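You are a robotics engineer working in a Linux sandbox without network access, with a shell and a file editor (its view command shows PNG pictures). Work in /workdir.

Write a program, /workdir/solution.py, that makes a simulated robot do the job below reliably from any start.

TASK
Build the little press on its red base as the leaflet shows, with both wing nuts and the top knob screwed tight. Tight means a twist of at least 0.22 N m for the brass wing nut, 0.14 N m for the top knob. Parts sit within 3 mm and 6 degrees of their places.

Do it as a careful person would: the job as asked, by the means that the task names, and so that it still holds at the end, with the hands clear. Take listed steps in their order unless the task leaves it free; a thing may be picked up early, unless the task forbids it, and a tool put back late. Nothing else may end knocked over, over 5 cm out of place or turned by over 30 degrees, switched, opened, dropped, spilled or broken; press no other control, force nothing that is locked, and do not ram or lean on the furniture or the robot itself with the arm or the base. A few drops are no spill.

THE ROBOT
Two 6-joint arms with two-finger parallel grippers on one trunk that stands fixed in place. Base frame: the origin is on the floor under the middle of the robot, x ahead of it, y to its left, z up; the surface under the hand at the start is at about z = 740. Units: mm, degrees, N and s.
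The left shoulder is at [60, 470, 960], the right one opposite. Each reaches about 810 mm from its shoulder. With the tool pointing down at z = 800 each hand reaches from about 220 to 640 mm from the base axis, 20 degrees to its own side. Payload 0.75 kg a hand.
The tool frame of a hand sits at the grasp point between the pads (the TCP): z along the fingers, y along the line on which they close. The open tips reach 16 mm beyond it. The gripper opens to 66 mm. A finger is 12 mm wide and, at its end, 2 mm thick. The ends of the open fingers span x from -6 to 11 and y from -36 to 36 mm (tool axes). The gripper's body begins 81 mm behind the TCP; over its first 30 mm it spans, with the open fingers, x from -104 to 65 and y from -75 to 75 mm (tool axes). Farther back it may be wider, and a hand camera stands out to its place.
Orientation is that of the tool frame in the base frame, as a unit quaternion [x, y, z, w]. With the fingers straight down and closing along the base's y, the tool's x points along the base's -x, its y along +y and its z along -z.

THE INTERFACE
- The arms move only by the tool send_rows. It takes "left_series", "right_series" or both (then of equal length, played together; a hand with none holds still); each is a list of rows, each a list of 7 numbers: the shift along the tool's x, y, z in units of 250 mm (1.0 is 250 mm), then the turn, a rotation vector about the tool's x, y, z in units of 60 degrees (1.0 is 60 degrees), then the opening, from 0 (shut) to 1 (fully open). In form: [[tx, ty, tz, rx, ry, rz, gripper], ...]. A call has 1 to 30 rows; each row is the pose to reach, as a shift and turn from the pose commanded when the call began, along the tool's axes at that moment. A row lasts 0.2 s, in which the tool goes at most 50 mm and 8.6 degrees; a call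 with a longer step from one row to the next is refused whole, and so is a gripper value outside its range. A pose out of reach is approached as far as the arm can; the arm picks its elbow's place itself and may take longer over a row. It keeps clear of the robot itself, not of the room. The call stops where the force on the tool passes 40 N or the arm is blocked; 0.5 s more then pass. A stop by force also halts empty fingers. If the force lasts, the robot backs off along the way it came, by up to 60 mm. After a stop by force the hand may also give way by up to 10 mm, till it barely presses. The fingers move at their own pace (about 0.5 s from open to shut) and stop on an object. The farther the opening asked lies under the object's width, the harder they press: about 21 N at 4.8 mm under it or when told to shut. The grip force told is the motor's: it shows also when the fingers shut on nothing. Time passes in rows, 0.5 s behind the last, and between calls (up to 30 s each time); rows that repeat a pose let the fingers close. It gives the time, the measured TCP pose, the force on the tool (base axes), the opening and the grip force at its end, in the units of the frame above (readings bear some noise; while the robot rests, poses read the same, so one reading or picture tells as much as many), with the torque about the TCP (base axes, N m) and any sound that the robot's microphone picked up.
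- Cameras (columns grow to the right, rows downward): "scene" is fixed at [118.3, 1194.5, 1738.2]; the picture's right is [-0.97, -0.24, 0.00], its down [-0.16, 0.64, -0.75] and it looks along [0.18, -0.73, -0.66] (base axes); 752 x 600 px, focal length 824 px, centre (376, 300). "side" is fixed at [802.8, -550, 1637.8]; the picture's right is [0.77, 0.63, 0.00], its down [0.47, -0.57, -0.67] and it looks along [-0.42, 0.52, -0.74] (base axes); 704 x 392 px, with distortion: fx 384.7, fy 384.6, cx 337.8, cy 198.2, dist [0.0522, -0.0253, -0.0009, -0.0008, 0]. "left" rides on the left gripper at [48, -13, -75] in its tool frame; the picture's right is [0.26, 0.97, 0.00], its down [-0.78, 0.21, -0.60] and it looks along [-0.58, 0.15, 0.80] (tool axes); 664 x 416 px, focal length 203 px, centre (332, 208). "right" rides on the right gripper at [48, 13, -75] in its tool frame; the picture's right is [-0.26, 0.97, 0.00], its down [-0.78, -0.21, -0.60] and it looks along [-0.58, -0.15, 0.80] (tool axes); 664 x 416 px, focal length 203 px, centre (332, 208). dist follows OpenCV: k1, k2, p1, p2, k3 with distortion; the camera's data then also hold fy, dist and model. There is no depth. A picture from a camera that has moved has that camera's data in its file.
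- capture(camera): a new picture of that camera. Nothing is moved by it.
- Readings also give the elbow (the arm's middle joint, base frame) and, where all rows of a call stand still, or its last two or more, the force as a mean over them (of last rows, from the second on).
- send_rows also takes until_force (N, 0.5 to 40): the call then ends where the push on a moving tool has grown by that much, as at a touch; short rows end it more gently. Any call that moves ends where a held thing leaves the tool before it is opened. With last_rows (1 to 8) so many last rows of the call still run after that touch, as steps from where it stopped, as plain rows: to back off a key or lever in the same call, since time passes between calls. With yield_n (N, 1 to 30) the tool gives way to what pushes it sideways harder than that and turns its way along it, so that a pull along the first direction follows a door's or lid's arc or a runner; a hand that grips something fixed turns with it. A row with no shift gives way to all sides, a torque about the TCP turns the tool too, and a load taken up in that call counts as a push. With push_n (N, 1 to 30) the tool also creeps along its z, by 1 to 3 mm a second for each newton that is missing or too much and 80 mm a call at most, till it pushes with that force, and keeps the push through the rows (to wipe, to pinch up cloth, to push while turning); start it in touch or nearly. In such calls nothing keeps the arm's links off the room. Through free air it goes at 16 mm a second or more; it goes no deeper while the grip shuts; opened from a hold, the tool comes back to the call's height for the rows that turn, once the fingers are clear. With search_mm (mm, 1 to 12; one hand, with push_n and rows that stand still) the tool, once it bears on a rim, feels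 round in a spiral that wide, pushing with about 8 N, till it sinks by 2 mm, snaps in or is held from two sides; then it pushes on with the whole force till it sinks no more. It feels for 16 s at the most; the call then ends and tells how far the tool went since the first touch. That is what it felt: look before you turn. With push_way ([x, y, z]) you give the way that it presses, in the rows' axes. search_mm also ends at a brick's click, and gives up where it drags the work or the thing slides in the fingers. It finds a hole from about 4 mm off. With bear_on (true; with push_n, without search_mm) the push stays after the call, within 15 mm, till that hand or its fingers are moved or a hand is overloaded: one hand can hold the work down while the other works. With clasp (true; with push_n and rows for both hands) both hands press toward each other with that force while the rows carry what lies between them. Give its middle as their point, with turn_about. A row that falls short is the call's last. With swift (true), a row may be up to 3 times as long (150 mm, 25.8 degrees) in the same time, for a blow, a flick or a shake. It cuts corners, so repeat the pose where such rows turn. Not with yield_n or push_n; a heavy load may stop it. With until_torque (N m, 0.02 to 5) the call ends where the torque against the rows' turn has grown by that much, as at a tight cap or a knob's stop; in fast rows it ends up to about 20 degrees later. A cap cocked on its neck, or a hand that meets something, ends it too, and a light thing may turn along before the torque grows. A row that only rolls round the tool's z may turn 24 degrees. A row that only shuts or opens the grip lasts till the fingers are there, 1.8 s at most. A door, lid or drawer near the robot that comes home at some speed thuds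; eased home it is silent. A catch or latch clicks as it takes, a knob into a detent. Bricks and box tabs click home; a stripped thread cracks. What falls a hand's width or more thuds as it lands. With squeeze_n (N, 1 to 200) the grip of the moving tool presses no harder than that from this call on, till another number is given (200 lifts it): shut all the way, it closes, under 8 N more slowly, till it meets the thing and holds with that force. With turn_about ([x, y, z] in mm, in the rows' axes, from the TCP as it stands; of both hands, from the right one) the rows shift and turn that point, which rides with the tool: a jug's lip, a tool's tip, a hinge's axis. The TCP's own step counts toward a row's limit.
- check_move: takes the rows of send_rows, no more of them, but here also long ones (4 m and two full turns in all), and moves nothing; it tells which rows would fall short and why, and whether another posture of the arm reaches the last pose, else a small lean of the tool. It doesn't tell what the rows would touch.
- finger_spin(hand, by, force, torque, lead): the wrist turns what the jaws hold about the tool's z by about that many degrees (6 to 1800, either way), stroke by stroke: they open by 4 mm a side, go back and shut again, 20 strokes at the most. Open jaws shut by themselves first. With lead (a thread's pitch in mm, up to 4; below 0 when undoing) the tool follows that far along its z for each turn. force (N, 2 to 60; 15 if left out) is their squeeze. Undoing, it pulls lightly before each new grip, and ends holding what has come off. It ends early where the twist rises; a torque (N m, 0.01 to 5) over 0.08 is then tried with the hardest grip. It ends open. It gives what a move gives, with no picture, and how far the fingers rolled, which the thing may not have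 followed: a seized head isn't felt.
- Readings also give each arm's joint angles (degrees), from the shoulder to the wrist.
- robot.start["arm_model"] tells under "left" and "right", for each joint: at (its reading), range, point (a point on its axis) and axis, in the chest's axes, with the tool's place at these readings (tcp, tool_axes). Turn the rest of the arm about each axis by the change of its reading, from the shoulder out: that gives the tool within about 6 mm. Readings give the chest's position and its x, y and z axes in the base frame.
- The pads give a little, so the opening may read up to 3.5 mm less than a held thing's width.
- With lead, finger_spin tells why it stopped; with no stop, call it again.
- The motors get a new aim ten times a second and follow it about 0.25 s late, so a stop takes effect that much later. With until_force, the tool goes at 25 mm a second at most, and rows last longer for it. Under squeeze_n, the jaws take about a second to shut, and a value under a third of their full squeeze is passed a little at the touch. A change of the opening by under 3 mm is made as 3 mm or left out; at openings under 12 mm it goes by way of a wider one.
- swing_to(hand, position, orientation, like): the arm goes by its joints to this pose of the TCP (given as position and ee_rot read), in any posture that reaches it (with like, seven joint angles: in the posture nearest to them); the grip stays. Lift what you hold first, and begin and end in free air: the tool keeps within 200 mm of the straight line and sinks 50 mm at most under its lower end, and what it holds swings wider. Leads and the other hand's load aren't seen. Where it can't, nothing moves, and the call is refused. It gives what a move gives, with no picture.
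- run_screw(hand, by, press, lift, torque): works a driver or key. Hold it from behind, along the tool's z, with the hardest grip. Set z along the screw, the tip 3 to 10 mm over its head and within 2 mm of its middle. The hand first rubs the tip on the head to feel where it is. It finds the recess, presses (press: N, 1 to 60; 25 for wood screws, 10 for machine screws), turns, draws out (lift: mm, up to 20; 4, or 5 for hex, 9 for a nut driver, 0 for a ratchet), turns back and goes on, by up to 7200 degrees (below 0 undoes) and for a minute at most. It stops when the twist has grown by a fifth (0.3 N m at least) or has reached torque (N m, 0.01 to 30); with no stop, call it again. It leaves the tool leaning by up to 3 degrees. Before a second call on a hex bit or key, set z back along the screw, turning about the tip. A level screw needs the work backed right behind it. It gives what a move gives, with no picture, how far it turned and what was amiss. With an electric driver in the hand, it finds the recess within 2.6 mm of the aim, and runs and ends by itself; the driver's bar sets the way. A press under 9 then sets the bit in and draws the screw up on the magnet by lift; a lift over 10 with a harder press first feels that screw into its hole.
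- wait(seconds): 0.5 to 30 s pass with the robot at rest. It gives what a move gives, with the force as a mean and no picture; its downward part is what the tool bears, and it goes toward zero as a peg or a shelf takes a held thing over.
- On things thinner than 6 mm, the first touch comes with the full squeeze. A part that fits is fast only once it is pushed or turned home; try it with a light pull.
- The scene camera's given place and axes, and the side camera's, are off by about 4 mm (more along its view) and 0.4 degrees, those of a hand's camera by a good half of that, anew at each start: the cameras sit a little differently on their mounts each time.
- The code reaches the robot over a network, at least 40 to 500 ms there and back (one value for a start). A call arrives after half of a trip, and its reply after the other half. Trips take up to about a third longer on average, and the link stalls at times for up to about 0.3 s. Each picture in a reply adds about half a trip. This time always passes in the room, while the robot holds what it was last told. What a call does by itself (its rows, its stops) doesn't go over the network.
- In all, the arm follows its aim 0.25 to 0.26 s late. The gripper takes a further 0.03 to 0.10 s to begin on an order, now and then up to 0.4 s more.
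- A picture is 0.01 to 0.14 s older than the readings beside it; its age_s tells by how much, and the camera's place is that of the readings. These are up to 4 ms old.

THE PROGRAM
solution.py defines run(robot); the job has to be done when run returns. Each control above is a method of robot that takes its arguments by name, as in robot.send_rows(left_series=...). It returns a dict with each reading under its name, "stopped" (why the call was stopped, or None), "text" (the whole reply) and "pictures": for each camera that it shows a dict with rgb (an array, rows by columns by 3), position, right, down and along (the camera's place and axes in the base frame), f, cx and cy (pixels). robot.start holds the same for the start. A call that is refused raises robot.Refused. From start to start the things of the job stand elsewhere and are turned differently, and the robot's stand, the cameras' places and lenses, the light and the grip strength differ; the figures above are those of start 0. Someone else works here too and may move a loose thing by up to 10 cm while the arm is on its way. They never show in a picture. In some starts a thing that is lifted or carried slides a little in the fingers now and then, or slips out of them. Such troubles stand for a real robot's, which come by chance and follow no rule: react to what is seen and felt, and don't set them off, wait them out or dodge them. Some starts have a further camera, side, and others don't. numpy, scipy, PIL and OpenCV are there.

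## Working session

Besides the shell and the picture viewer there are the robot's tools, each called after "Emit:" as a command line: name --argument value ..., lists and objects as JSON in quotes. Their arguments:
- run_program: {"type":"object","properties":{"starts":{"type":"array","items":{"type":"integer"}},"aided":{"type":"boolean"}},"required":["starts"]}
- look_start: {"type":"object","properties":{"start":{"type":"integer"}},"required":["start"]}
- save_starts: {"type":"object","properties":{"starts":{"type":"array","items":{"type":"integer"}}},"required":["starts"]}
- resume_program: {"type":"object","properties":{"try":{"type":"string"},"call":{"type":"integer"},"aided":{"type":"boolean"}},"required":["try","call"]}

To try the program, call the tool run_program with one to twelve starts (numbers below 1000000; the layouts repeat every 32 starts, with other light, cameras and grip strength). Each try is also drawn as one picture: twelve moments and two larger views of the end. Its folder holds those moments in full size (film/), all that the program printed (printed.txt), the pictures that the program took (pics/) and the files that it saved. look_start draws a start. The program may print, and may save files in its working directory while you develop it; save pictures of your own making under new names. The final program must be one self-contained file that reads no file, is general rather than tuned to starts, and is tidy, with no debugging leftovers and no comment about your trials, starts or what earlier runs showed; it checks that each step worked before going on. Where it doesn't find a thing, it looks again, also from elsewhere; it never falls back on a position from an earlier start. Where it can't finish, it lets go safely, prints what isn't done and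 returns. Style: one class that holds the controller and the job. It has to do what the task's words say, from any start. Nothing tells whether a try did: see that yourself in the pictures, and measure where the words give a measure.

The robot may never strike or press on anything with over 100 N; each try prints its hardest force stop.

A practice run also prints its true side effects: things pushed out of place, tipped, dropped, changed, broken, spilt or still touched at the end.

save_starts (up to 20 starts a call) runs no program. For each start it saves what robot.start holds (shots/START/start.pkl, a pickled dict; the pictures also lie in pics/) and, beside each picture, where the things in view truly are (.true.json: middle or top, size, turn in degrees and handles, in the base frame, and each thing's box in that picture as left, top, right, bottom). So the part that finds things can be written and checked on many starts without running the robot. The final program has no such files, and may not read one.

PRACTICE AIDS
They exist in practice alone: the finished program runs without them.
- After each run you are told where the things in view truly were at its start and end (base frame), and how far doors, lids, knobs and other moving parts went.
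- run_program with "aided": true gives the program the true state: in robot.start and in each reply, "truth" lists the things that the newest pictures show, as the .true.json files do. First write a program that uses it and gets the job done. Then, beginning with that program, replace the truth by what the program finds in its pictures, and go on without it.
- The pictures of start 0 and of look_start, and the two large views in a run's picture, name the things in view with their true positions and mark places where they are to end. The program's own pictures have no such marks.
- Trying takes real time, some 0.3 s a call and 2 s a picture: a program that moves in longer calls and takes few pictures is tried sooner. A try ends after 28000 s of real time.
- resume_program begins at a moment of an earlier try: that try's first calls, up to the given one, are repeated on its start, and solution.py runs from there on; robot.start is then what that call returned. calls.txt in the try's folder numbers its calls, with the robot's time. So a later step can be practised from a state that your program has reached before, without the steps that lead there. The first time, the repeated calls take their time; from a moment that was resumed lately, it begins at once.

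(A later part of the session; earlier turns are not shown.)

```bash
cd /workdir/dev; cat src/10_head.py src/20_shapes.py src/30_vision.py
```

```text
"""Builds the little press on its red base.

Each arm is calibrated against the base with its hand camera. Every part is found
by its colours, measured by fitting a model of it to the edges in a picture, carried
(by way of the table where one grip cannot do it) and guided home by sight.
Lengths are in mm and angles in degrees; a pose is a 4 x 4 matrix.
"""
from contextlib import suppress
from functools import cache
from itertools import pairwise
from types import SimpleNamespace

import cv2
import numpy as np
from scipy.optimize import least_squares
from scipy.spatial import ConvexHull, cKDTree
from scipy.spatial.transform import Rotation

X, Y, Z = range(3)
TABLE_Z = 740.0


# ------------------------------------------------------------------ poses

def shift(x=0.0, y=0.0, z=0.0):
    offset = np.stack(np.broadcast_arrays(x, y, z), -1)
    pose = np.tile(np.eye(4), offset.shape[:-1] + (1, 1))
    pose[..., :3, 3] = offset
    return pose


def turn(axis, degrees):
    angle = np.radians(degrees)
    i, j = (axis + 1) % 3, (axis + 2) % 3
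    pose = np.tile(np.eye(4), np.shape(angle) + (1, 1))
    pose[..., i, i] = pose[..., j, j] = np.cos(angle)
    pose[..., j, i] = np.sin(angle)
    pose[..., i, j] = -np.sin(angle)
    return pose


def inverse(pose):
    return np.linalg.inv(pose)


def apply(pose, points):
    return np.asarray(points, float) @ np.swapaxes(pose[..., :3, :3], -1, -2) + (
        pose[:3, 3] if pose.ndim == 2 else pose[..., None, :3, 3])


def from_twist(twist):
    """The pose for a shift and a rotation vector."""
    pose = shift(*twist[:3])
    pose[:3, :3] = Rotation.from_rotvec(twist[3:], degrees=True).as_matrix()
    return pose


def to_twist(pose):
    spin = Rotation.from_matrix(pose[..., :3, :3]).as_rotvec(degrees=True)
    return np.concatenate([pose[..., :3, 3], spin], -1)


def from_axes(position, axes):
    pose = shift(*position)
    pose[:3, :3] = Rotation.from_matrix(np.transpose(axes)).as_matrix()
    return pose


def carry_over(pose):
    """The matrix that takes twists from the frame at pose into the frame it is given in."""
    axes = pose[:3, :3]
    lever = np.radians(np.cross(pose[:3, 3], axes.T).T)
    return np.block([[axes, lever], [np.zeros((3, 3)), axes]])


def spread(*sigmas):
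    return np.diag(np.square(np.array(sigmas, float)))


def yaw_of(pose):
    return np.degrees(np.arctan2(pose[1, 0], pose[0, 0]))


def tilt_of(pose):
    return np.degrees(np.arccos(np.clip(pose[..., 2, 2], -1, 1)))


def wrap(degrees, period=360):
    return (degrees + period / 2) % period - period / 2


# ------------------------------------------------------------------ the arms

DOWN = turn(Y, 180)
UPPER_ARM = shift(60, 0, 300)
FOREARM = shift(z=300)
HAND = shift(z=200)
FULL_GAP = 66.0
FINGERTIP = np.array([3.6, 0.0, 16.0])
JOINT_LOW = np.array([-120, -95, 26, -120, 14, -170])
JOINT_HIGH = np.array([120, 64.5, 165, 120, 121, 170])


def link_poses(joints):
    """Upper arm, forearm and tool, seen from the shoulder."""
    waist, shoulder, elbow, twist, pitch, roll = np.moveaxis(joints, -1, 0)
    upper = turn(Z, waist) @ turn(Y, shoulder)
    fore = upper @ UPPER_ARM @ turn(Y, elbow)
    return upper, fore, fore @ FOREARM @ turn(Z, twist) @ turn(Y, pitch) @ turn(Z, roll) @ HAND


def forward(joints):
    return link_poses(joints)[2]


def backward(tool):
    """The joint angles for tool poses seen from the shoulder; NaN where out of reach."""
    x, y, z = np.moveaxis((tool @ inverse(HAND))[..., :3, 3], -1, 0)
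    upper, fore = np.linalg.norm(UPPER_ARM[:3, 3]), FOREARM[2, 3]
    span = np.sqrt(x * x + y * y + z * z)
    line = np.degrees(np.arctan2(np.hypot(x, y), z))
    with np.errstate(invalid='ignore'):
        above = np.degrees(np.arccos((upper ** 2 + span ** 2 - fore ** 2) / (2 * upper * span)))
        below = np.degrees(np.arccos((fore ** 2 + span ** 2 - upper ** 2) / (2 * fore * span)))
    waist = np.degrees(np.arctan2(y, x))
    shoulder = line - above - np.degrees(np.arctan2(UPPER_ARM[0, 3], UPPER_ARM[2, 3]))
    wrist = turn(Y, -line - below) @ turn(Z, -waist) @ tool
    twist = np.degrees(np.arctan2(wrist[..., 1, 2], wrist[..., 0, 2]))
    roll = np.degrees(np.arctan2(wrist[..., 2, 1], -wrist[..., 2, 0]))
    return np.stack([waist, shoulder, line + below - shoulder, twist, tilt_of(wrist), roll], -1)


def room_in_joints(joints):
    """Degrees left to the nearest joint limit; below zero where the posture is not to be had."""
    room = np.minimum(joints - JOINT_LOW, JOINT_HIGH - joints).min(-1)
    return np.nan_to_num(room, nan=-99.0)


def joint_play(joints):
    """By how much each motor's aim leads its joint: the middle and half the width of that band."""
    upper, fore, tool = link_poses(joints)
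    elbow, wrist = fore[:3, 3], (fore @ FOREARM)[:3, 3]
    weights = [(0.7 * elbow, 7.8), ((elbow + wrist) / 2, 9.8), (0.6 * wrist + 0.4 * tool[:3, 3], 9.8)]
    pitch_axis = (fore @ turn(Z, joints[3]))[:3, Y]
    hinges = [(0, np.zeros(3), upper[:3, Y]), (1, elbow, upper[:3, Y]),
              (2, wrist, fore[:3, Z]), (2, wrist, pitch_axis)]
    load = np.zeros(6)
    load[1:5] = [sum(np.cross(at - pivot, (0, 0, -weight)) @ axis for at, weight in weights[first:]) / 1000
                 for first, pivot, axis in hinges]
    middle = -np.array([0, 0.12, 0.11, 0.9, 0.3, 0]) * load
    half = np.array([0.13, 0.15, 0.1, 0.13, 0.25, 0.12]) + np.array([0, 0.07, 0.1, 0.3, 0.1, 0]) * np.abs(load)
    return middle, half


# ------------------------------------------------------------------ models of the things

GROUND, RED, SHADE, WOOD, BRASS, BLACK, STEEL, FINGER, HOLE, PAPER = range(10)
PAINTS = np.array([[1, 1, 1], [.85, .28, .33], [.36, .07, .09], [1.05, .74, .55],
                   [.9, .66, .18], [.25, .27, .32], [1, 1, 1.15], [.3, .3, .36], [.3, .3, .35], [1.3, 1.3, 1.45]])
OPPONENT = np.array([[.4, .45, .15], [1.3, -1.3, 0], [.7, .7, -1.4]], np.float32)


def box(x0, x1, y0, y1, z0, z1):
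    return np.array([[x, y, z] for x in (x0, x1) for y in (y0, y1) for z in (z0, z1)], float)


def lathe(profile, sides=24, x=0.0, y=0.0):
    angles = np.arange(sides) * 2 * np.pi / sides
    return np.array([[x + r * np.cos(a), y + r * np.sin(a), z] for r, z in profile for a in angles])


def rod(radius, z0, z1, sides=20, x=0.0, y=0.0):
    return lathe([(radius, z0), (radius, z1)], sides, x, y)


def ring(profile, first, last, count):
    cuts = apply(turn(Z, np.linspace(first, last, count + 1)), [(r, 0, z) for r, z in profile])
    return [np.vstack(pair) for pair in pairwise(cuts)]


def arc(r0, r1, z0, z1, first, last, count):
    return ring([(r0, z0), (r0, z1), (r1, z0), (r1, z1)], first, last, count)


def make_shape(pieces, step=2.0):
    """A body of convex pieces, each (corners, paint) or (corners, top paint, side paint).

    Holds the planes of the faces, for casting rays, and points along the edges, for fitting.
    """
    planes, first, paint, samples = [], [], [], []
    for number, (corners, *paints) in enumerate(pieces):
        hull = ConvexHull(corners)
        alike = (np.abs(hull.equations[:, None] - hull.equations) * [1, 1, 1, .02]).max(2) < 2e-3
        faces, face_of = np.unique(alike.argmax(1), return_inverse=True)
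        face_of = face_of + len(planes)
        first.append(len(planes))
        planes += list(hull.equations[faces])
        paint += [paints[0] if plane[2] > .5 else paints[-1] for plane in hull.equations[faces]]
        for a, neighbours in enumerate(hull.neighbors):
            for opposite, b in enumerate(neighbours):
                if a < b and face_of[a] != face_of[b]:
                    start, end = corners[np.delete(hull.simplices[a], opposite)]
                    length = np.linalg.norm(end - start)
                    count = max(1, round(length / step))
                    samples += [[*(start + (end - start) * (k + .5) / count), *(end - start) / length,
                                 face_of[a], face_of[b], number] for k in range(count)]
    samples, planes = np.array(samples), np.array(planes, np.float32)
    faces = samples[:, 6:8].astype(int)
    return SimpleNamespace(
        pieces=[piece[0] for piece in pieces], corners=np.vstack([piece[0] for piece in pieces]),
        planes=planes, first=np.array(first), paint=np.array(paint),
        owner=np.repeat(np.arange(len(first)), np.diff(first + [len(planes)])),
        points=samples[:, :3], along=samples[:, 3:6], faces=faces, piece=samples[:, 8].astype(int),
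        sharp=(planes[faces[:, 0], :3] * planes[faces[:, 1], :3]).sum(1) < .88)


FLOOR_Z = 14.0
POST_Y = 88.0
STAVE_RADIUS = 50.0


def base_pieces():
    red = arc(69.5, 74.9, FLOOR_Z, 26.2, -172.5, 172.5, 16)
    for slot in range(0, 360, 72):
        red += arc(40.7, 44.7, FLOOR_Z, 19.3, slot - 26.2, slot + 26.2, 6)
        red += arc(55.1, 60.5, FLOOR_Z, 21.5, slot - 26.2, slot + 26.2, 6)
    steel = []
    for side in (-1, 1):
        red += [box(-15.7, 15.7, side * 65, side * 120.2, 0, 10),
                box(-97.5, -68.5, side * 9.2, side * 12.5, FLOOR_Z, 22.2)]
        steel += [rod(7, 10, 123.7, 16, y=side * POST_Y),
                  lathe([(3.3, 123.7), (3.3, 153), (1.8, 155)], 16, y=side * POST_Y)]
    return ([(piece, RED, SHADE) for piece in red] + [(piece, STEEL) for piece in steel]
            + [(rod(72.4, 0, FLOOR_Z, 32), SHADE), (box(-97.5, -68.5, -12.5, 12.5, 10, FLOOR_Z), SHADE)])


def plate_pieces():
    radii = [ring + side for ring in (31, 26, 21, 16, 11) for side in (0.8, -0.8)]
    holes = [(rod(radius, 2, 3.02 + 0.02 * k, 24), STEEL if k % 2 else HOLE) for k, radius in enumerate(radii)]
    return holes + [(rod(40, 0, 3, 40), STEEL), (rod(4, 3, 13, 16), STEEL), (rod(7.7, 13, 27), STEEL)]


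def stave_pieces():
    slat = [(box(46.3, 54.3, -8.8, 8.8, 0, 80), WOOD),
            (box(54.3, 56.3, -10.5, 10.5, 17.3, 24.6), BLACK), (box(54.3, 56.3, -10.5, 10.5, 47, 57.6), BLACK)]
    return [(apply(shift(-STAVE_RADIUS) @ turn(Z, angle), corners), paint)
            for angle in (-22, 0, 22) for corners, paint in slat]


def beam_pieces():
    holes = [(rod(4, 70.5, 71.55, 16, x=x), BLACK) for x in (-POST_Y, POST_Y)]
    return holes + [(rod(43.3, 0, 11.5, 32), WOOD), (box(-105, 105, -16, 16, 50.3, 71.5), WOOD),
                    (rod(14.8, 11.5, 17.6), BLACK), (rod(6.5, 17.6, 92.5, 16), STEEL),
                    (apply(turn(Z, 30), rod(13, 71.5, 75, 6)), BRASS), (rod(9.3, 92.5, 96), STEEL),
                    (box(-4.9, 4.9, -4.9, 4.9, 96, 106), STEEL), (lathe([(3, 106), (3, 113), (1.8, 115)], 12), STEEL)]


def wheel_pieces():
    pieces = ring([(37, 0), (37, 11.8), (42.9, 11.8), (45, 9.8), (45, 2), (42.9, 0)], 0, 360, 24)
    for quarter in turn(Z, np.arange(4) * 90):
        pieces += [apply(quarter, box(5.5, 11.7, -11.7, 11.7, 0, 11.8)),
                   apply(quarter @ shift(z=6) @ turn(Y, 90), rod(3.5, 11.7, 38, 12))]
    return [(piece, RED) for piece in pieces]


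def nut_pieces():
    wing = [(7.3, 1), (16.6, 6.5), (20.3, 11.4), (20.8, 18.2), (17.3, 22.3), (12.6, 21.6), (8, 15.2)]
    return [(rod(8.5, 0, 11.3), BRASS)] + [
        (np.array([[side * x, y, z] for x, z in wing for y in (-1.5, 1.5)]), BRASS) for side in (-1, 1)]


def leaflet_pieces():
    slant = turn(Z, -90) @ turn(X, 60)
    return [(apply(slant, box(-210, 210, low, high, -1, 0)), PAPER) for low, high in pairwise(np.linspace(0, 297, 13))]


def finger_pieces(gap):
    root = [(18.7, y, -34.9) for y in (7.1, 24.6)]
    wedge = ([(x, y, 16.2) for x in (-1.25, 8.5) for y in (0, 1.6)] + root
             + [(-26.1, y, -52.6) for y in (7, 23)] + [(x, y, -57.5) for x in (-22.7, 20.5) for y in (7.2, 24)])
    knuckle = root + [(17.8 + 9.9 * np.cos(a), y, -49.3 + 9.9 * np.sin(a))
                      for a in np.radians(np.arange(-90, 60, 20)) for y in (7.1, 26)]
    pieces = np.array(wedge), np.array(knuckle), box(-18.5, 20.5, 7.7, 23.7, -80, -57)
    return [((piece + (0, gap / 2, 0)) * (1, side, 1), FINGER) for side in (1, -1) for piece in pieces]


SHAPES = {
    'base': make_shape(base_pieces(), 2.5),
    'leaflet': make_shape(leaflet_pieces(), 10),
    'plate': make_shape(plate_pieces(), 1.5),
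    'stave': make_shape(stave_pieces()),
    'hoop': make_shape([(piece, STEEL) for piece in arc(56.5, 59.7, 0, 16, 0, 360, 40)], 3),
    'beam': make_shape(beam_pieces()),
    'nut': make_shape(nut_pieces(), 1.0),
    'wheel': make_shape(wheel_pieces()),
    'knob': make_shape([(rod(13, 11.5, 22, 24), BLACK), (rod(7, 0, 11.5, 16), BRASS)], 1.0),
}


# ------------------------------------------------------------------ measuring in pictures

def given_pose(picture):
    return from_axes(picture['position'], [picture[axis] for axis in ('right', 'down', 'along')])


def make_view(picture, pose):
    """A picture freed of distortion and colour cast, taken by a camera at pose."""
    rgb, focal = picture['rgb'], picture['f']
    centre = np.array([picture['cx'], picture['cy']]) - 0.5
    if picture.get('dist') is not None:
        lens, plain = (np.array([[focal, 0, centre[0]], [0, fy, centre[1]], [0, 0, 1]])
                       for fy in (picture.get('fy', focal), focal))
        rgb = cv2.undistort(rgb, lens, np.array(picture['dist']), None, plain)
    view = SimpleNamespace(rgb=rgb, focal=focal, centre=centre, size=np.array(rgb.shape[1::-1]), pose=pose,
                           hidden=np.zeros(rgb.shape[:2], np.uint8))
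    x, y = np.mgrid[260:640:8, -600:600:8].reshape(2, -1)
    pixels, seen = pixels_of(view, apply(inverse(pose), np.c_[x, y, np.full(x.shape, TABLE_Z)]))
    colours = pick_pixels(rgb, pixels[seen]).astype(float)
    colours = colours[(colours.min(1) > 55) & (colours.min(1) > 0.6 * colours.max(1))]
    white = np.median(colours, 0) if len(colours) > 10 else np.array([150, 148, 132])
    view.white = white
    add_tones(view)
    return view


def add_tones(view):
    """Brightness and two colour contrasts for each pixel, and their slopes in thousandths."""
    view.tones = (view.rgb / view.white).astype(np.float32) @ OPPONENT.T
    smooth = cv2.GaussianBlur(view.tones, (0, 0), 1.0)
    view.slopes = [cv2.Sobel(smooth, -1, 1 - k, k, scale=125).astype(np.int16) for k in (0, 1)]


def project(view, points):
    return points[..., :2] / np.maximum(points[..., 2:], 1) * view.focal + view.centre


def pick_pixels(image, pixels):
    column, row = np.moveaxis(np.clip(pixels.round(), 0, np.array(image.shape[1::-1]) - 1).astype(int), -1, 0)
    return image[row, column]


def pixels_of(view, points):
    """Where points of the camera's frame lie in the picture, and which of them do so clear of the fingers."""
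    pixels = project(view, points)
    inside = (points[..., 2] > 15) & ((pixels >= 2) & (pixels < view.size - 3)).all(-1)
    return pixels, inside & (pick_pixels(view.hidden, pixels) == 0)


def hide_fingers(view, mount, gap):
    for corners, _ in finger_pieces(gap):
        outline = project(view, apply(inverse(mount), corners)).round().astype(np.int32)
        cv2.fillConvexPoly(view.hidden, cv2.convexHull(outline), 1)
    view.hidden = cv2.dilate(view.hidden, np.ones((5, 5), np.uint8))


def cast_rays(shape, eye, rays):
    """How far each ray runs till it meets the shape, and the face that it meets."""
    height = (shape.planes[:, :3] @ eye + shape.planes[:, 3]).astype(np.float32)[:, None]
    depth, face = np.full(len(rays), np.inf), np.zeros(len(rays), int)
    for start in range(0, len(rays), 500):
        some = slice(start, start + 500)
        slope = shape.planes[:, :3] @ rays[some].T.astype(np.float32)
        slope[slope == 0] = 1e-9
        crossing = -height / slope
        entering = np.where(slope < 0, crossing, -np.inf)
        enter = np.maximum.reduceat(entering, shape.first)
        leave = np.minimum.reduceat(np.where(slope > 0, crossing, np.inf), shape.first)
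        enter[(enter > leave) | (enter < 0)] = np.inf
        depth[some] = enter.min(0)
        face[some] = np.where(shape.owner[:, None] == enter.argmin(0), entering, -np.inf).argmax(0)
    return depth, face


def trace(view, bodies, pixels):
    """What the pixels would show of bodies, a list of (shape, pose seen from the camera)."""
    count = len(pixels)
    rays = np.c_[(pixels - view.centre) / view.focal, np.ones(count)]
    hit = SimpleNamespace(depth=np.full(count, 1e6), paint=np.full(count, GROUND), normal=np.zeros((count, 3)),
                          body=np.full(count, -1), piece=np.full(count, -1))
    for number, (shape, pose) in enumerate(bodies):
        corners = project(view, apply(pose, shape.corners))
        near = np.flatnonzero(((pixels >= corners.min(0)) & (pixels <= corners.max(0))).all(1))
        depth, face = cast_rays(shape, inverse(pose)[:3, 3], rays[near] @ pose[:3, :3])
        front = depth < hit.depth[near]
        near, face = near[front], face[front]
        hit.depth[near], hit.paint[near], hit.body[near] = depth[front], shape.paint[face], number
        hit.normal[near], hit.piece[near] = shape.planes[face, :3] @ pose[:3, :3].T, shape.owner[face]
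    return hit


def expected_edges(view, shape, pose, others, most=1200):
    """The edge points of a shape that should show, with their directions and changes of colour."""
    facing = (shape.planes[:, :3] @ inverse(pose)[:3, 3] + shape.planes[:, 3] > 0)[shape.faces].sum(1)
    index = np.flatnonzero((facing == 1) | ((facing == 2) & shape.sharp))
    index = index[pixels_of(view, apply(pose, shape.points[index]))[1]]
    index = index[np.linspace(0, len(index) - 1, min(most, len(index))).astype(int)]
    points = apply(pose, shape.points[index])
    pixels, depth = project(view, points), points[:, 2]
    along = project(view, points + 0.1 * shape.along[index] @ pose[:3, :3].T) - pixels
    length = np.linalg.norm(along, axis=1) + 1e-12
    across = along[:, ::-1] * (1, -1) / length[:, None]
    hit = trace(view, [(shape, pose), *others], np.vstack([pixels - across / 2, pixels + across / 2]))
    far, paint, body, piece = (np.reshape(a, (2, -1)) for a in (hit.depth, hit.paint, hit.body, hit.piece))
    normal = hit.normal.reshape(2, -1, 3)
    slack, stretch = 1 + 2.5 * depth / view.focal, length * 10 * depth / view.focal
    keep = ((body == 0) & (piece == shape.piece[index])).any(0) & (far.min(0) > depth - slack) & (stretch > 0.3)
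    keep &= (paint[0] != paint[1]) | ((normal[0] * normal[1]).sum(1) < 0.85) | (np.ptp(far, axis=0) > slack + 2)
    keep &= (paint != SHADE).any(0)
    change = (PAINTS[paint[1]] - PAINTS[paint[0]]) @ OPPONENT.T
    change[(paint == STEEL).any(0) & (paint != HOLE).all(0)] = 0
    change /= np.linalg.norm(change, axis=1)[:, None] + 1e-9
    weight = np.where(paint[0] != paint[1], 1, 0.4) * np.minimum(1, stretch)
    return SimpleNamespace(points=points[keep], pixels=pixels[keep], across=across[keep],
                           change=change[keep], weight=weight[keep])


def edge_strength(edges, slopes):
    """How well colour slopes (per edge point, in the last but one axis) match what is expected."""
    expected = np.einsum('...ij,ij->...i', slopes, edges.change.astype(np.float32))
    return np.where(edges.change.any(1), expected, np.sqrt(np.einsum('...j,...j', slopes, slopes)))


def find_edges(view, edges, reach):
    """How far across each expected edge the real one lies, in pixels, and how plain it is."""
    steps = np.arange(-reach - 1, reach + 1.01, 0.5)
    line = edges.pixels + edges.across * steps[:, None, None]
    beside = edges.across[:, ::-1] * (-1, 1)
    tones = sum(cv2.remap(view.tones, (line + k * beside).astype(np.float32), None, cv2.INTER_CUBIC,
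                          borderMode=cv2.BORDER_REPLICATE) for k in (-1, 0, 1)) / 3
    strength = edge_strength(edges, tones[2:] - tones[:-2])
    before, here, after, steps = strength[:-2], strength[1:-1], strength[2:], steps[2:-2]
    peak = (here >= after) & (here > before) & (here > 0.015) & (pick_pixels(view.hidden, line[2:-2]) == 0)
    merit = peak * np.sqrt(np.abs(here)) * np.exp(-0.5 * (steps[:, None] / (0.7 * reach)) ** 2)
    best = merit.argmax(0), np.arange(merit.shape[1])
    before, here, after = before[best], here[best], after[best]
    fine = 0.25 * np.clip((before - after) / np.minimum(before - 2 * here + after, -1e-9), -1, 1)
    return steps[best[0]] + fine, peak[best] * here ** 2 / (here ** 2 + 0.06 ** 2)


def edge_slopes(view, edges, pose):
    """By how many pixels each edge moves across itself per twist of the shape in its own frame."""
    points, depth = edges.points, edges.points[:, 2:]
    pull = np.c_[edges.across, -(edges.across * points[:, :2]).sum(1, keepdims=True) / depth] * view.focal / depth
    return np.c_[pull @ pose[:3, :3], np.radians(np.cross(points - pose[:3, 3], pull)) @ pose[:3, :3]]


def seen_from(view, bodies):
    from_base = inverse(view.pose)
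    return [(shape, from_base @ pose) for shape, pose in bodies]


def slide_merits(view, edges, slides):
    """How well the edges lie on the picture's after each of the slides, which are along the base's axes."""
    merits, slides = [], (slides @ view.pose[:3, :3]).astype(np.float32)
    points, across = edges.points.astype(np.float32), edges.across.astype(np.float32) / 1000
    for start in range(0, len(slides), 500):
        pixels = project(view, points + slides[start:start + 500, None]).astype(np.float32)
        slopes = sum(cv2.remap(image, pixels, None, cv2.INTER_NEAREST) * part[:, None]
                     for image, part in zip(view.slopes, across.T))
        shown = cv2.remap(view.hidden, pixels, None, cv2.INTER_NEAREST) == 0
        merits.append(np.tanh(edge_strength(edges, slopes) / 0.08) * shown @ edges.weight)
    return np.concatenate(merits)


def level_slides(reach, step):
    steps = np.linspace(-reach, reach, 2 * round(reach / step) + 1)
    return np.stack(np.meshgrid(steps, steps, 0), -1).reshape(-1, 3)


def search_shape(views, shape, guesses, slides, others=(), most=160):
    """The guesses, each moved by the slide that suits the pictures best, the likeliest first."""
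    others, found = [seen_from(view, others) for view in views], []
    for guess in guesses:
        merits, weight = np.zeros(len(slides)), 5.0
        for view, bodies in zip(views, others):
            edges = expected_edges(view, shape, inverse(view.pose) @ guess, bodies, most)
            if len(edges.weight):
                merits += slide_merits(view, edges, slides)
                weight += edges.weight.sum()
        found.append((merits.max() / weight, shift(*slides[merits.argmax()]) @ guess))
    return [pose for _, pose in sorted(found, key=lambda entry: -entry[0])]


def fit_shape(view, shape, guess, doubt, others=(), reaches=(5, 3, 2, 2)):
    """Fits a shape to a picture, from a guess with covariance doubt (for twists in the shape's frame)."""
    fit = SimpleNamespace(pose=guess, quality=0.0, weight=0.0, knowledge=np.zeros((6, 6)))
    others = seen_from(view, others)
    guess = pose = inverse(view.pose) @ guess
    prior = inverse(doubt)
    for reach in reaches:
        edges = expected_edges(view, shape, pose, others)
        if len(edges.weight) < 8:
            return fit
        offsets, plainness = find_edges(view, edges, reach)
        slopes, home, step = edge_slopes(view, edges, pose), to_twist(inverse(pose) @ guess), np.zeros(6)
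        for _ in range(6):
            weight = edges.weight * plainness / (1 + ((offsets - slopes @ step) / (0.3 * reach)) ** 2) ** 2
            knowledge = slopes.T @ (slopes * weight[:, None])
            step = np.linalg.solve(knowledge + prior, slopes.T @ (weight * offsets) + prior @ home)
        pose = pose @ from_twist(step)
    agreement = plainness * np.exp(-0.5 * ((offsets - slopes @ step) / 0.7) ** 2)
    fit.pose, fit.knowledge, fit.weight = view.pose @ pose, knowledge, edges.weight.sum()
    fit.quality = agreement @ edges.weight / fit.weight
    return fit


def fit_mount(picture, mount, gap):
    """Where the hand camera truly sits on the tool, from the look of the fingers."""
    view = make_view(picture, given_pose(picture))
    view.pose = mount
    fingers = make_shape(finger_pieces(gap), 1.5)
    edges = expected_edges(view, fingers, inverse(mount), (), 500)
    edges.weight = edges.weight * edges.change.any(1)
    slides = np.mgrid[-6:6.1:0.6, -6:6.1:0.6, -10:10.1:1].reshape(3, -1).T @ mount[:3, :3].T
    merits = slide_merits(view, edges, slides)
    lever = carry_over(mount)
    fit = fit_shape(view, fingers, shift(*slides[merits.argmax()]), lever @ spread(2, 2, 2, .2, .2, .2) @ lever.T,
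                    reaches=(6, 4, 3, 2, 2))
    return inverse(fit.pose) @ mount
```

```bash
cd /workdir/dev; cat src/40_room.py src/50_plan.py src/55_find.py
```

```text
# ------------------------------------------------------------------ room to move

MAP_CORNER, MAP_CELL, MAP_SIZE = np.array([100, -900]), 2, (450, 900)
MARGINS = np.array([0, 2, 4, 6, 8, 10, 12, 14, 16, 18, 22, 26, 32])
THICK = 10
ROBOT_STAND = [box(0, 175, -680, 680, 0, 835), rod(95, 0, 1000, x=60, y=470), rod(95, 0, 1000, x=60, y=-470)]


def height_map(bodies):
    """For each of the margins, the height above which a point keeps that far from all bodies."""
    heights = np.full(MAP_SIZE, TABLE_Z - 7, np.float32)
    pieces = ROBOT_STAND + [apply(pose, piece) for shape, pose in bodies for piece in shape.pieces]
    for corners in sorted(pieces, key=lambda corners: corners[:, 2].max()):
        cells = ((corners[:, :2] - MAP_CORNER) / MAP_CELL)[:, ::-1]
        cv2.fillConvexPoly(heights, cv2.convexHull((cells * 16).round().astype(np.int32)),
                           float(corners[:, 2].max()), shift=4)
    heights, layers = heights.round().astype(np.int16), []
    for step in range(MARGINS[-1] // MAP_CELL + 1):
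        if step * MAP_CELL in MARGINS:
            layers.append(heights.ravel() + step * MAP_CELL)
        element = cv2.MORPH_RECT if step % 5 in (1, 3) else cv2.MORPH_CROSS
        heights = cv2.dilate(heights, cv2.getStructuringElement(element, (3, 3)))
    return np.array(layers)


def clearance(layers, poses, points):
    """How far the points keep from the bodies, in each of the poses; -2 if they meet one."""
    rows = (shift(*MAP_CELL / 2 - MAP_CORNER) @ poses)[:, :3] / [[MAP_CELL], [MAP_CELL], [1]]
    places = rows.reshape(-1, 4).astype(np.float32) @ np.insert(points, 3, 1, 1).T.astype(np.float32)
    x, y, z = places.astype(np.int32).reshape(len(poses), 3, -1).transpose(1, 0, 2)
    cells = x * MAP_SIZE[1] + y
    near = z < layers[-1].take(cells, mode='clip')
    clear = np.full(cells.shape, len(MARGINS), np.int8)
    clear[near] = (z[near] >= layers.take(cells[near], 1, mode='clip')).sum(0, dtype=np.int8)
    return np.r_[-2, MARGINS][clear.min(1)]


def thinned(points, step):
    return points[np.unique((points / step).round(), axis=0, return_index=True)[1]]


def thick_points(*bounds):
    """Points whose balls of radius THICK cover the surface of a box."""
    bounds = np.reshape(bounds, (3, 2)) + (THICK, -THICK)
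    axes = [np.linspace(low, high, int(np.ceil((high - low) / (1.5 * THICK))) + 1) for low, high in bounds]
    points = np.stack(np.meshgrid(*axes), -1).reshape(-1, 3)
    return points[(points[:, :, None] == bounds).any((1, 2))]


ONE_FINGER = make_shape(finger_pieces(0)[:2], 5).points
ONE_FINGER = np.vstack([thinned(ONE_FINGER, 6), box(-1.25, 8.5, 0, 1.6, 16, 16)[::2]])
HAND_BODY = np.vstack([thick_points(-48, 23, -79, 79, -105, -72), thick_points(13, 69, -30, 30, -99, -64),
                       thick_points(-114, -38, -26, 26, -138, -88), thick_points(-40, 36, -36, 36, -235, -110)])
FOREARM_BODY = thick_points(22, 42, -42, 42, 50, 340)


def finger_points(gap):
    finger = ONE_FINGER + (0, gap / 2, 0)
    return np.vstack([finger, finger * (1, -1, 1)])


def arm_clearance(arm, joints, points, layers):
    """The clearance of forearm, hand and the points that ride with the tool, for each posture."""
    _, fore, tool = arm.stand @ np.array(link_poses(joints + arm.offsets))
    body = np.minimum(clearance(layers, tool, HAND_BODY), clearance(layers, fore, FOREARM_BODY))
    return np.minimum(clearance(layers, tool, points), body - THICK)


def tool_pose(arm, joints=None):
    return arm.stand @ forward((arm.joints if joints is None else joints) + arm.offsets)


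def joints_for(arm, tool):
    return backward(inverse(arm.stand) @ tool) - arm.offsets


def straight(arm, start, goal):
    """The postures along a straight line between two tool poses."""
    way, spin = goal[:3, 3] - start[:3, 3], to_twist(inverse(start) @ goal)[3:]
    count = int(max(np.linalg.norm(way) / 25, np.linalg.norm(spin) / 7)) + 1
    poses = [shift(*way * k) @ start @ from_twist(np.r_[0, 0, 0, spin * k]) for k in np.arange(1, count + 1) / count]
    path = joints_for(arm, np.array(poses))
    if room_in_joints(path).min() < -14:
        raise RuntimeError('out of reach')
    return path


def find_path(arm, goal, points, layers):
    """Postures that lead from where the arm is to the goal posture through free air, or None."""
    def near(joints):
        tool = tool_pose(arm, joints)
        inward = (arm.shoulder[:3, 3] - tool[:3, 3]) * (1, 1, 0)
        inward /= np.linalg.norm(inward)
        tools = [shift(*inward * back + (0, 0, up)) @ tool for up in (25, 60, 110, 170) for back in (0, 50, 130)]
        drawn_in = [(joints[0], *posture, joints[5]) for posture in ((-20, 105, 0, 90), (-5, 85, 0, 65))]
        postures = np.vstack([joints_for(arm, np.array(tools)), drawn_in])
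        return [joints, *postures[room_in_joints(postures) > -7]]

    def length(a, b):
        return np.linalg.norm((a - b) * (9, 9, 7, 4, 4, 1.5))

    @cache
    def cost(a, b):
        span = length(nodes[a], nodes[b])
        postures = np.linspace(nodes[a], nodes[b], int(span / 12) + 2)[1:]
        clear = arm_clearance(arm, postures, points, layers)
        tools = tool_pose(arm, postures)
        aside = np.min([np.linalg.norm(tools[:, :2, 3] - end[:2, 3], axis=1) for end in ends], 0)
        low = np.maximum(TABLE_Z + 100 - apply(tools, points)[..., 2].min(1), 0) * (aside > 60)
        awkward = np.square(22 - clear) / 8 + low / 15 + 1e3 * (clear < 0)
        if arm.held:
            awkward += np.square(np.maximum(min(map(tilt_of, ends)) - tilt_of(tools), 0) / 12)
            awkward += np.maximum(tools[:, 2, 3] - TABLE_Z - 220, 0) / 60
        return span + 60 * (span > 0) + span * awkward.mean()

    ends = tool_pose(arm), tool_pose(arm, goal)
    nodes = near(arm.joints)
    middle = len(nodes)
    nodes += near(goal)
    routes = [(0, a, b, middle) for a in range(middle) for b in range(middle, len(nodes))]
    best, least = None, np.inf
    for span, route in sorted((sum(length(nodes[a], nodes[b]) for a, b in pairwise(route)), route) for route in routes):
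        if span >= least:
            break
        total = 0
        for a, b in pairwise(route):
            total += cost(a, b) if total < least else 0
        if total < least:
            best, least = route, total
    return [nodes[b] for a, b in pairwise(best) if a != b] if least < 4e4 else None


# ------------------------------------------------------------------ grasps and plans

PAD = np.array([3.6, 0.0, 11.0])
RELAY_COST = 5.0
FIRST_TURN = 60
BEAM_SEAT = shift(z=74) @ turn(Z, 90)


def around(angles, x=0.0, z=0.0):
    """Places at radius x and height z whose y lies along the radius."""
    return turn(Z, np.array(angles, float)) @ shift(x, 0, z) @ turn(Z, -90)


def grasp_family(places, width, most_lean, cost=0.0, final=True, step=10.0):
    """Tool poses that close along the y of the places. Only final ones can bring a part into the press."""
    leans = np.unique(np.linspace(-most_lean, most_lean, 2 * round(most_lean / step) + 1))
    return [(place @ turn(Z, half) @ turn(Y, lean) @ DOWN @ shift(*-PAD), width, cost, final)
            for place in places for half in (0, 180) for lean in leans]


def resting(shape, tilt):
    """The pose of a shape, tilted so, that lies on the table with its middle over the origin."""
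    corners = apply(tilt, shape.corners)
    return shift(*-(corners.min(0) + corners.max(0))[:2] / 2, -corners[:, 2].min()) @ tilt


def make_kind(name, seats, grasps, period, entry, spare, look_alike=0, drop=0.0, foot=(0, 0, 0), pitch=0.0,
              axis=X, rests=(0,), rolls=(0,), puts=((0, 0),)):
    """What there is to know about one kind of part.

    seats: its places on the base; drop: how high over them it is let go; entry: how much higher
    its point foot first meets them; period and look_alike: the turns after which it fits and looks
    the same again; spare: how much wider than the part the fingers open; pitch: that of its thread;
    rests: the tilts about axis in which it may lie, and rolls: how it may then roll;
    puts: the tilts in which it may be set down, each with the one in which it then comes to rest.
    """
    shape = SHAPES[name]
    points = thinned(shape.points, 7)
    nearness = cKDTree(points)
    grasps = [grasp for grasp in grasps if nearness.query(apply(grasp[0], HAND_BODY))[0].min() > THICK + 8]
    poses, widths, costs, final = (np.array(column) for column in zip(*grasps))
    lies = []
    for tilt in rests:
        for roll in rolls if tilt == 90 else (0,):
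            rest = resting(shape, turn(axis, tilt) @ turn(Z, roll))
            span = 360 if tilt % 180 else look_alike
            count = max(1, round(np.radians(span) * np.hypot(*apply(rest, points)[:, :2].T).max() / 7.5))
            lies.append(turn(Z, (np.arange(count) - count // 2) * span / count) @ rest)
    return SimpleNamespace(
        name=name, shape=shape, points=points, radius=np.hypot(*points[:, :2].T).max(), seats=seats,
        middle=(points.min(0) + points.max(0)) / 2, turns=turn(Z, np.arange(0, 360, period)), round=period <= 20,
        entry=entry, spare=spare, drop=drop, foot=foot, pitch=pitch, lies=lies,
        rests=[resting(shape, turn(axis, tilt)) for tilt in rests],
        stands=np.array([[resting(shape, turn(axis, tilt)) for tilt in put] for put in puts]),
        grasps=poses, widths=widths, costs=costs, final=final)


HALF_ROUND = range(0, 180, 30)
KINDS = {kind.name: kind for kind in (
    make_kind('plate', [shift(z=FLOOR_Z)], grasp_family(around(HALF_ROUND, z=18), 15.4, 52),
              period=15, entry=6, spare=24),
    make_kind('stave', list(turn(Z, np.arange(5) * 72) @ shift(STAVE_RADIUS, 0, FLOOR_Z)),
              grasp_family(shift(-STAVE_RADIUS) @ around([0], 50.3, 70), 8, 70)
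              + grasp_family(shift(-STAVE_RADIUS) @ around([-22, 22], 50.3, 70), 8, 70, 0.7)
              + grasp_family([shift(-3.5, 0, 70)], 57, 126, 4),
              period=360, entry=7.5, spare=20, look_alike=360,
              axis=Y, rests=(0, 90, -90), puts=((0, 0), (90, 90), (-90, -90))),
    make_kind('hoop', [shift(z=72)], grasp_family(around(range(0, 360, 20), 58.1, 10), 3.2, 42),
              period=20, entry=5, spare=20, drop=19),
    make_kind('beam', [BEAM_SEAT],
              grasp_family(around([90], z=59), 32, 63) + grasp_family(around(HALF_ROUND, z=82), 13, 63, 2, False),
              period=180, entry=31, spare=24, look_alike=180, foot=(0, 0, 50)),
    make_kind('nut', [shift(0, side * POST_Y, 145.5) for side in (-1, 1)],
              grasp_family(around([0], z=14.5), 41.5, 170, step=5)
              + grasp_family([shift(0, 2, 5.6) @ turn(X, -90)], 11.3, 35, 3, False, 5)
              + grasp_family(shift([-5, 5], 0, 10.5) @ turn(X, -90) @ turn(Z, [-52, 52]), 34, 60, 2, False, 5),
              period=15, entry=2, spare=16, look_alike=180, drop=7.5, pitch=1.25,
              rests=(0, 90, 119), rolls=(0, -14, 14), puts=((0, 0), (18, 0), (35, 0), (90, 90), (119, 119))),
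    make_kind('wheel', [BEAM_SEAT @ shift(z=96)],
              grasp_family(around([a + b for a in (22, 45, 68) for b in range(0, 360, 90)], 41, 7), 8, 50),
              period=90, entry=13.5, spare=18, look_alike=90),
    make_kind('knob', [BEAM_SEAT @ shift(z=108)],
              grasp_family(around(HALF_ROUND[1:], z=18), 26, 52) + grasp_family(around([0], z=18), 26, 179),
              period=15, entry=2, spare=20, drop=6, pitch=1.0,
              rests=(0, 62, 90, 180), puts=((0, 0), (18, 0), (62, 62), (90, 90))))}


def nearest_rest(kind, pose):
    return max(kind.rests, key=lambda rest: rest[2, :3] @ pose[2, :3])


def spot_of(kind, pose):
    """The place on the table at which a part's nearest way to rest comes nearest to pose."""
    rest = nearest_rest(kind, pose)
    spot = pose @ inverse(rest)
    yaw = turn(Z, np.degrees(np.arctan2(spot[1, 0] - spot[0, 1], spot[0, 0] + spot[1, 1])))
    return shift(*(apply(pose, kind.middle) - apply(yaw @ rest, kind.middle))[:2], TABLE_Z) @ yaw


def levelled(part):
    """A part's pose without the slant that it cannot have, or need not be gripped with, on the table."""
    kind, pose = part.kind, part.pose
    level = spot_of(kind, pose) @ nearest_rest(kind, pose)
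    rise = apply(pose, kind.middle)[2] - apply(level, kind.middle)[2]
    return shift(z=rise) @ level if rise < 5 and level[2, :3] @ pose[2, :3] > 0.92 else pose


def station_costs(arm, tools, gap, lift, layers, leeway):
    """How awkward each tool pose is, with the way up from it; infinite where it is not to be had."""
    lean, points = 180 - tilt_of(tools), finger_points(gap)
    costs = np.full(lean.shape, np.inf)
    steep = lean < 75
    joints = joints_for(arm, tools[steep])
    room = np.minimum(room_in_joints(joints), room_in_joints(joints_for(arm, shift(z=lift) @ tools[steep])))
    awkward = np.square(np.maximum(10 - room, 0) / 7) + np.square(lean[steep] / 30) + np.square(joints[:, 5] / 170)
    awkward[room < -5] = np.inf
    within = np.flatnonzero(room >= -5)
    for first in range(0, len(within), 300):
        some = within[first:first + 300]
        clear = arm_clearance(arm, joints[some], points, layers)
        awkward[some] += np.where(clear < 0, np.inf, 12 * np.square(np.maximum(1 - clear / leeway, 0)))
    costs[steep] = awkward
    return costs


def grasp_costs(arms, kind, poses, spare, lift, layers, leeway=8):
    """The cost of each grasp on a part at each of the poses: poses by arms by grasps."""
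    costs = np.zeros((len(poses), len(arms), len(kind.grasps)))
    for width in np.unique(kind.widths):
        tools, gap = poses[:, None] @ kind.grasps[kind.widths == width], min(width + spare, FULL_GAP)
        for number, arm in enumerate(arms):
            costs[:, number, kind.widths == width] = station_costs(arm, tools, gap, lift, layers, leeway)
    return costs


def goal_costs(arms, kind, seat, layers):
    """The poses in which a part may be let go over a seat, and the cost of each grasp there."""
    goals = shift(z=kind.drop) @ seat @ kind.turns
    costs = np.where(kind.final, grasp_costs(arms, kind, goals, 10, kind.entry + 25, layers, 3.5), np.inf)
    if kind.pitch:
        steps = FIRST_TURN * len(goals) // 360
        costs = np.max([np.roll(costs, step, 0) for step in range(steps + 1)], 0)
        for number, arm in enumerate(arms):
            roll = joints_for(arm, goals[:, None] @ kind.grasps)[..., 5]
            costs[:, number][roll > JOINT_HIGH[5] - FIRST_TURN] = np.inf
    return goals, costs


def free_spots(kind, layers, count=9):
    """Poses on the table, spread out, at which a part may be set down."""
    taken = (layers[0] > TABLE_Z).astype(np.uint8).reshape(MAP_SIZE)
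    free = cv2.distanceTransform(1 - taken, cv2.DIST_L2, 3) * MAP_CELL - kind.radius
    spots = np.mgrid[290:580:10, -420:421:10].reshape(2, -1).T
    spots = spots[spots[:, 0] > 280 + min(kind.radius, 45)]
    free = free[tuple(((spots - MAP_CORNER) / MAP_CELL).astype(int).T)]
    merit = np.where(free > 14, np.minimum(free, 45) - np.abs(spots[:, 1]) / 12 - spots[:, 0] / 20, -np.inf)
    chosen = []
    while len(chosen) < count and np.isfinite(merit.max()):
        chosen.append(spots[merit.argmax()])
        merit[np.linalg.norm(spots - chosen[-1], axis=1) < 85] = -np.inf
    yaws = np.arange(0, 360, 30 if len(kind.grasps) < 150 else 72)
    return np.array([shift(*spot, TABLE_Z) @ turn(Z, yaw) for spot in chosen for yaw in yaws]).reshape(-1, 4, 4)


def relay_costs(arms, kind, at_goals, layers, upright_only):
    """The poses in which a part may be set down, those it then rests in, and the cost of going on by them."""
    spots = free_spots(kind, layers)
    ways = kind.stands[:1] if upright_only else kind.stands
    puts, stands = (np.concatenate([spots @ way for way in ways[:, k]]) for k in (0, 1))
    at_puts = grasp_costs(arms, kind, puts, kind.spare, 15, layers)
    at_stands = at_puts[cKDTree(puts.reshape(-1, 16)).query(stands.reshape(-1, 16))[1]] + kind.costs
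    finish = np.where((tilt_of(stands) < 10)[:, None, None], at_goals.min(0), np.inf)
    via = np.full(at_puts.shape, np.inf)
    for _ in range(3):
        rest = (at_stands + np.minimum(finish, via.min(0, initial=np.inf))).min((1, 2), keepdims=True)
        via = at_puts + rest + RELAY_COST
    return puts, stands, via


def plan_leg(arms, part, at_start, targets, rests, onward):
    """The best of the moves that take a part to one of the targets, from which the onward costs are given."""
    total = at_start + onward
    target, arm, grasp = np.unravel_index(total.argmin(), total.shape)
    return SimpleNamespace(part=part, cost=total.min(), arm=arms[arm], grasp=part.kind.grasps[grasp], seat=None,
                           width=part.kind.widths[grasp], target=targets[target], rest=rests[target])


def cheapest(plans):
    return min(plans, key=lambda plan: plan.cost)


# ------------------------------------------------------------------ finding things

def find_base(views):
    """The base's place: the middle of the reddest disc of its size on the table, refined by its edges."""
    x, y = np.mgrid[250:700:3, -400:400:3]
    score = np.zeros(x.shape, np.float32)
    disc = np.hypot(*np.mgrid[-93:94:3, -93:94:3])
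    kernel = (disc < 72) / (disc < 72).sum() - 0.5 * (disc > 80) / (disc > 80).sum()
    for view in views:
        pixels, seen = pixels_of(view, apply(inverse(view.pose), np.stack([x, y, np.full(x.shape, TABLE_Z + 18)], -1)))
        c = np.log(pick_pixels(view.rgb, pixels) / view.white + 0.05)
        red = np.clip((c[..., 0] - c[..., 1] - 0.35 - np.maximum(c[..., 1] - c[..., 2], 0)) / 0.25, 0, 1) * seen
        score += cv2.filter2D(red.astype(np.float32), -1, kernel)
    best = np.unravel_index(score.argmax(), score.shape)
    fits = [fit_base(view, shift(x[best], y[best], TABLE_Z), spread(10, 10, .1, .1, .1, .1), 30) for view in views]
    fit = max(fits, key=lambda fit: fit.quality * (fit.weight > 150))
    return shift(*fit.pose[:2, 3], TABLE_Z) if fit.quality > 0.3 else None


def fit_base(view, guess, doubt, reach, others=(), reaches=(5, 3, 2, 2)):
    slides = level_slides(reach, max(1.5, reach / 18))
    guess = search_shape([view], SHAPES['base'], [guess], slides, others, 400)[0]
    return fit_shape(view, SHAPES['base'], guess, doubt, others, reaches)


def find_leaflet(views, base):
    """The pose of the leaflet, which stands behind the base, or None."""
    shape, guesses = SHAPES['leaflet'], base @ shift(280) @ turn(Z, np.arange(-24, 25, 2))
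    fits = [fit_shape(view, shape, search_shape([view], shape, guesses, level_slides(140, 4))[0],
                      spread(10, 10, 3, .3, 1, 2)) for view in views]
    best = max(fits, key=lambda fit: fit.quality * (fit.weight > 70))
    return best.pose if best.quality > 0.5 else None


def fit_part(view, kind, guess, doubt, others):
    """Fits a part to a picture, doubt being given along the base's axes."""
    level = np.kron(np.eye(2), guess[:3, :3].T)
    doubt = level @ doubt @ level.T + spread(0, 0, 0, 0, 0, 5 * kind.round)
    fit = fit_shape(view, kind.shape, guess, doubt, others)
    fit.sound = fit.quality > 0.3 and fit.weight > 12
    return fit


def fit_resting(views, kind, spot, reach, others, rests=None):
    """Fits a part that lies near a spot on the table, in whichever way. Returns its fit in each view."""
    guesses = np.concatenate([spot @ lies for lies in kind.lies[:rests]])
    guesses = search_shape(views, kind.shape, guesses, level_slides(reach, 1.5), others, 100)[:3]
    tries = [[fit_part(view, kind, guess, spread(4, 4, 1, *[.7 + tilt_of(guess) / 30] * 2, 8), others)
              for view in views] for guess in guesses]
    return max(tries, key=lambda fits: sum(fit.quality * fit.sound for fit in fits))


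def nearest_views(views, kind, spot, others, count=3):
    """The views that show most of a part at a spot."""
    shown = [expected_edges(view, kind.shape, inverse(view.pose) @ spot @ kind.rests[0], seen_from(view, others)).weight.sum()
             * view.focal / (inverse(view.pose) @ spot)[2, 3] for view in views]
    return [views[number] for number in np.argsort(shown)[::-1][:count] if shown[number] > 0]


def identify(views, kind, place, others):
    """The pose of a part of this kind near a place on the table, and how well it fits the pictures."""
    spot = shift(*place, TABLE_Z)
    views = nearest_views(views, kind, spot, others)
    if not views:
        return spot, 0.0
    fits = fit_resting(views, kind, spot, 12, others)
    return max(fits, key=lambda fit: fit.quality * fit.sound).pose, np.mean([fit.quality * fit.sound for fit in fits])
```

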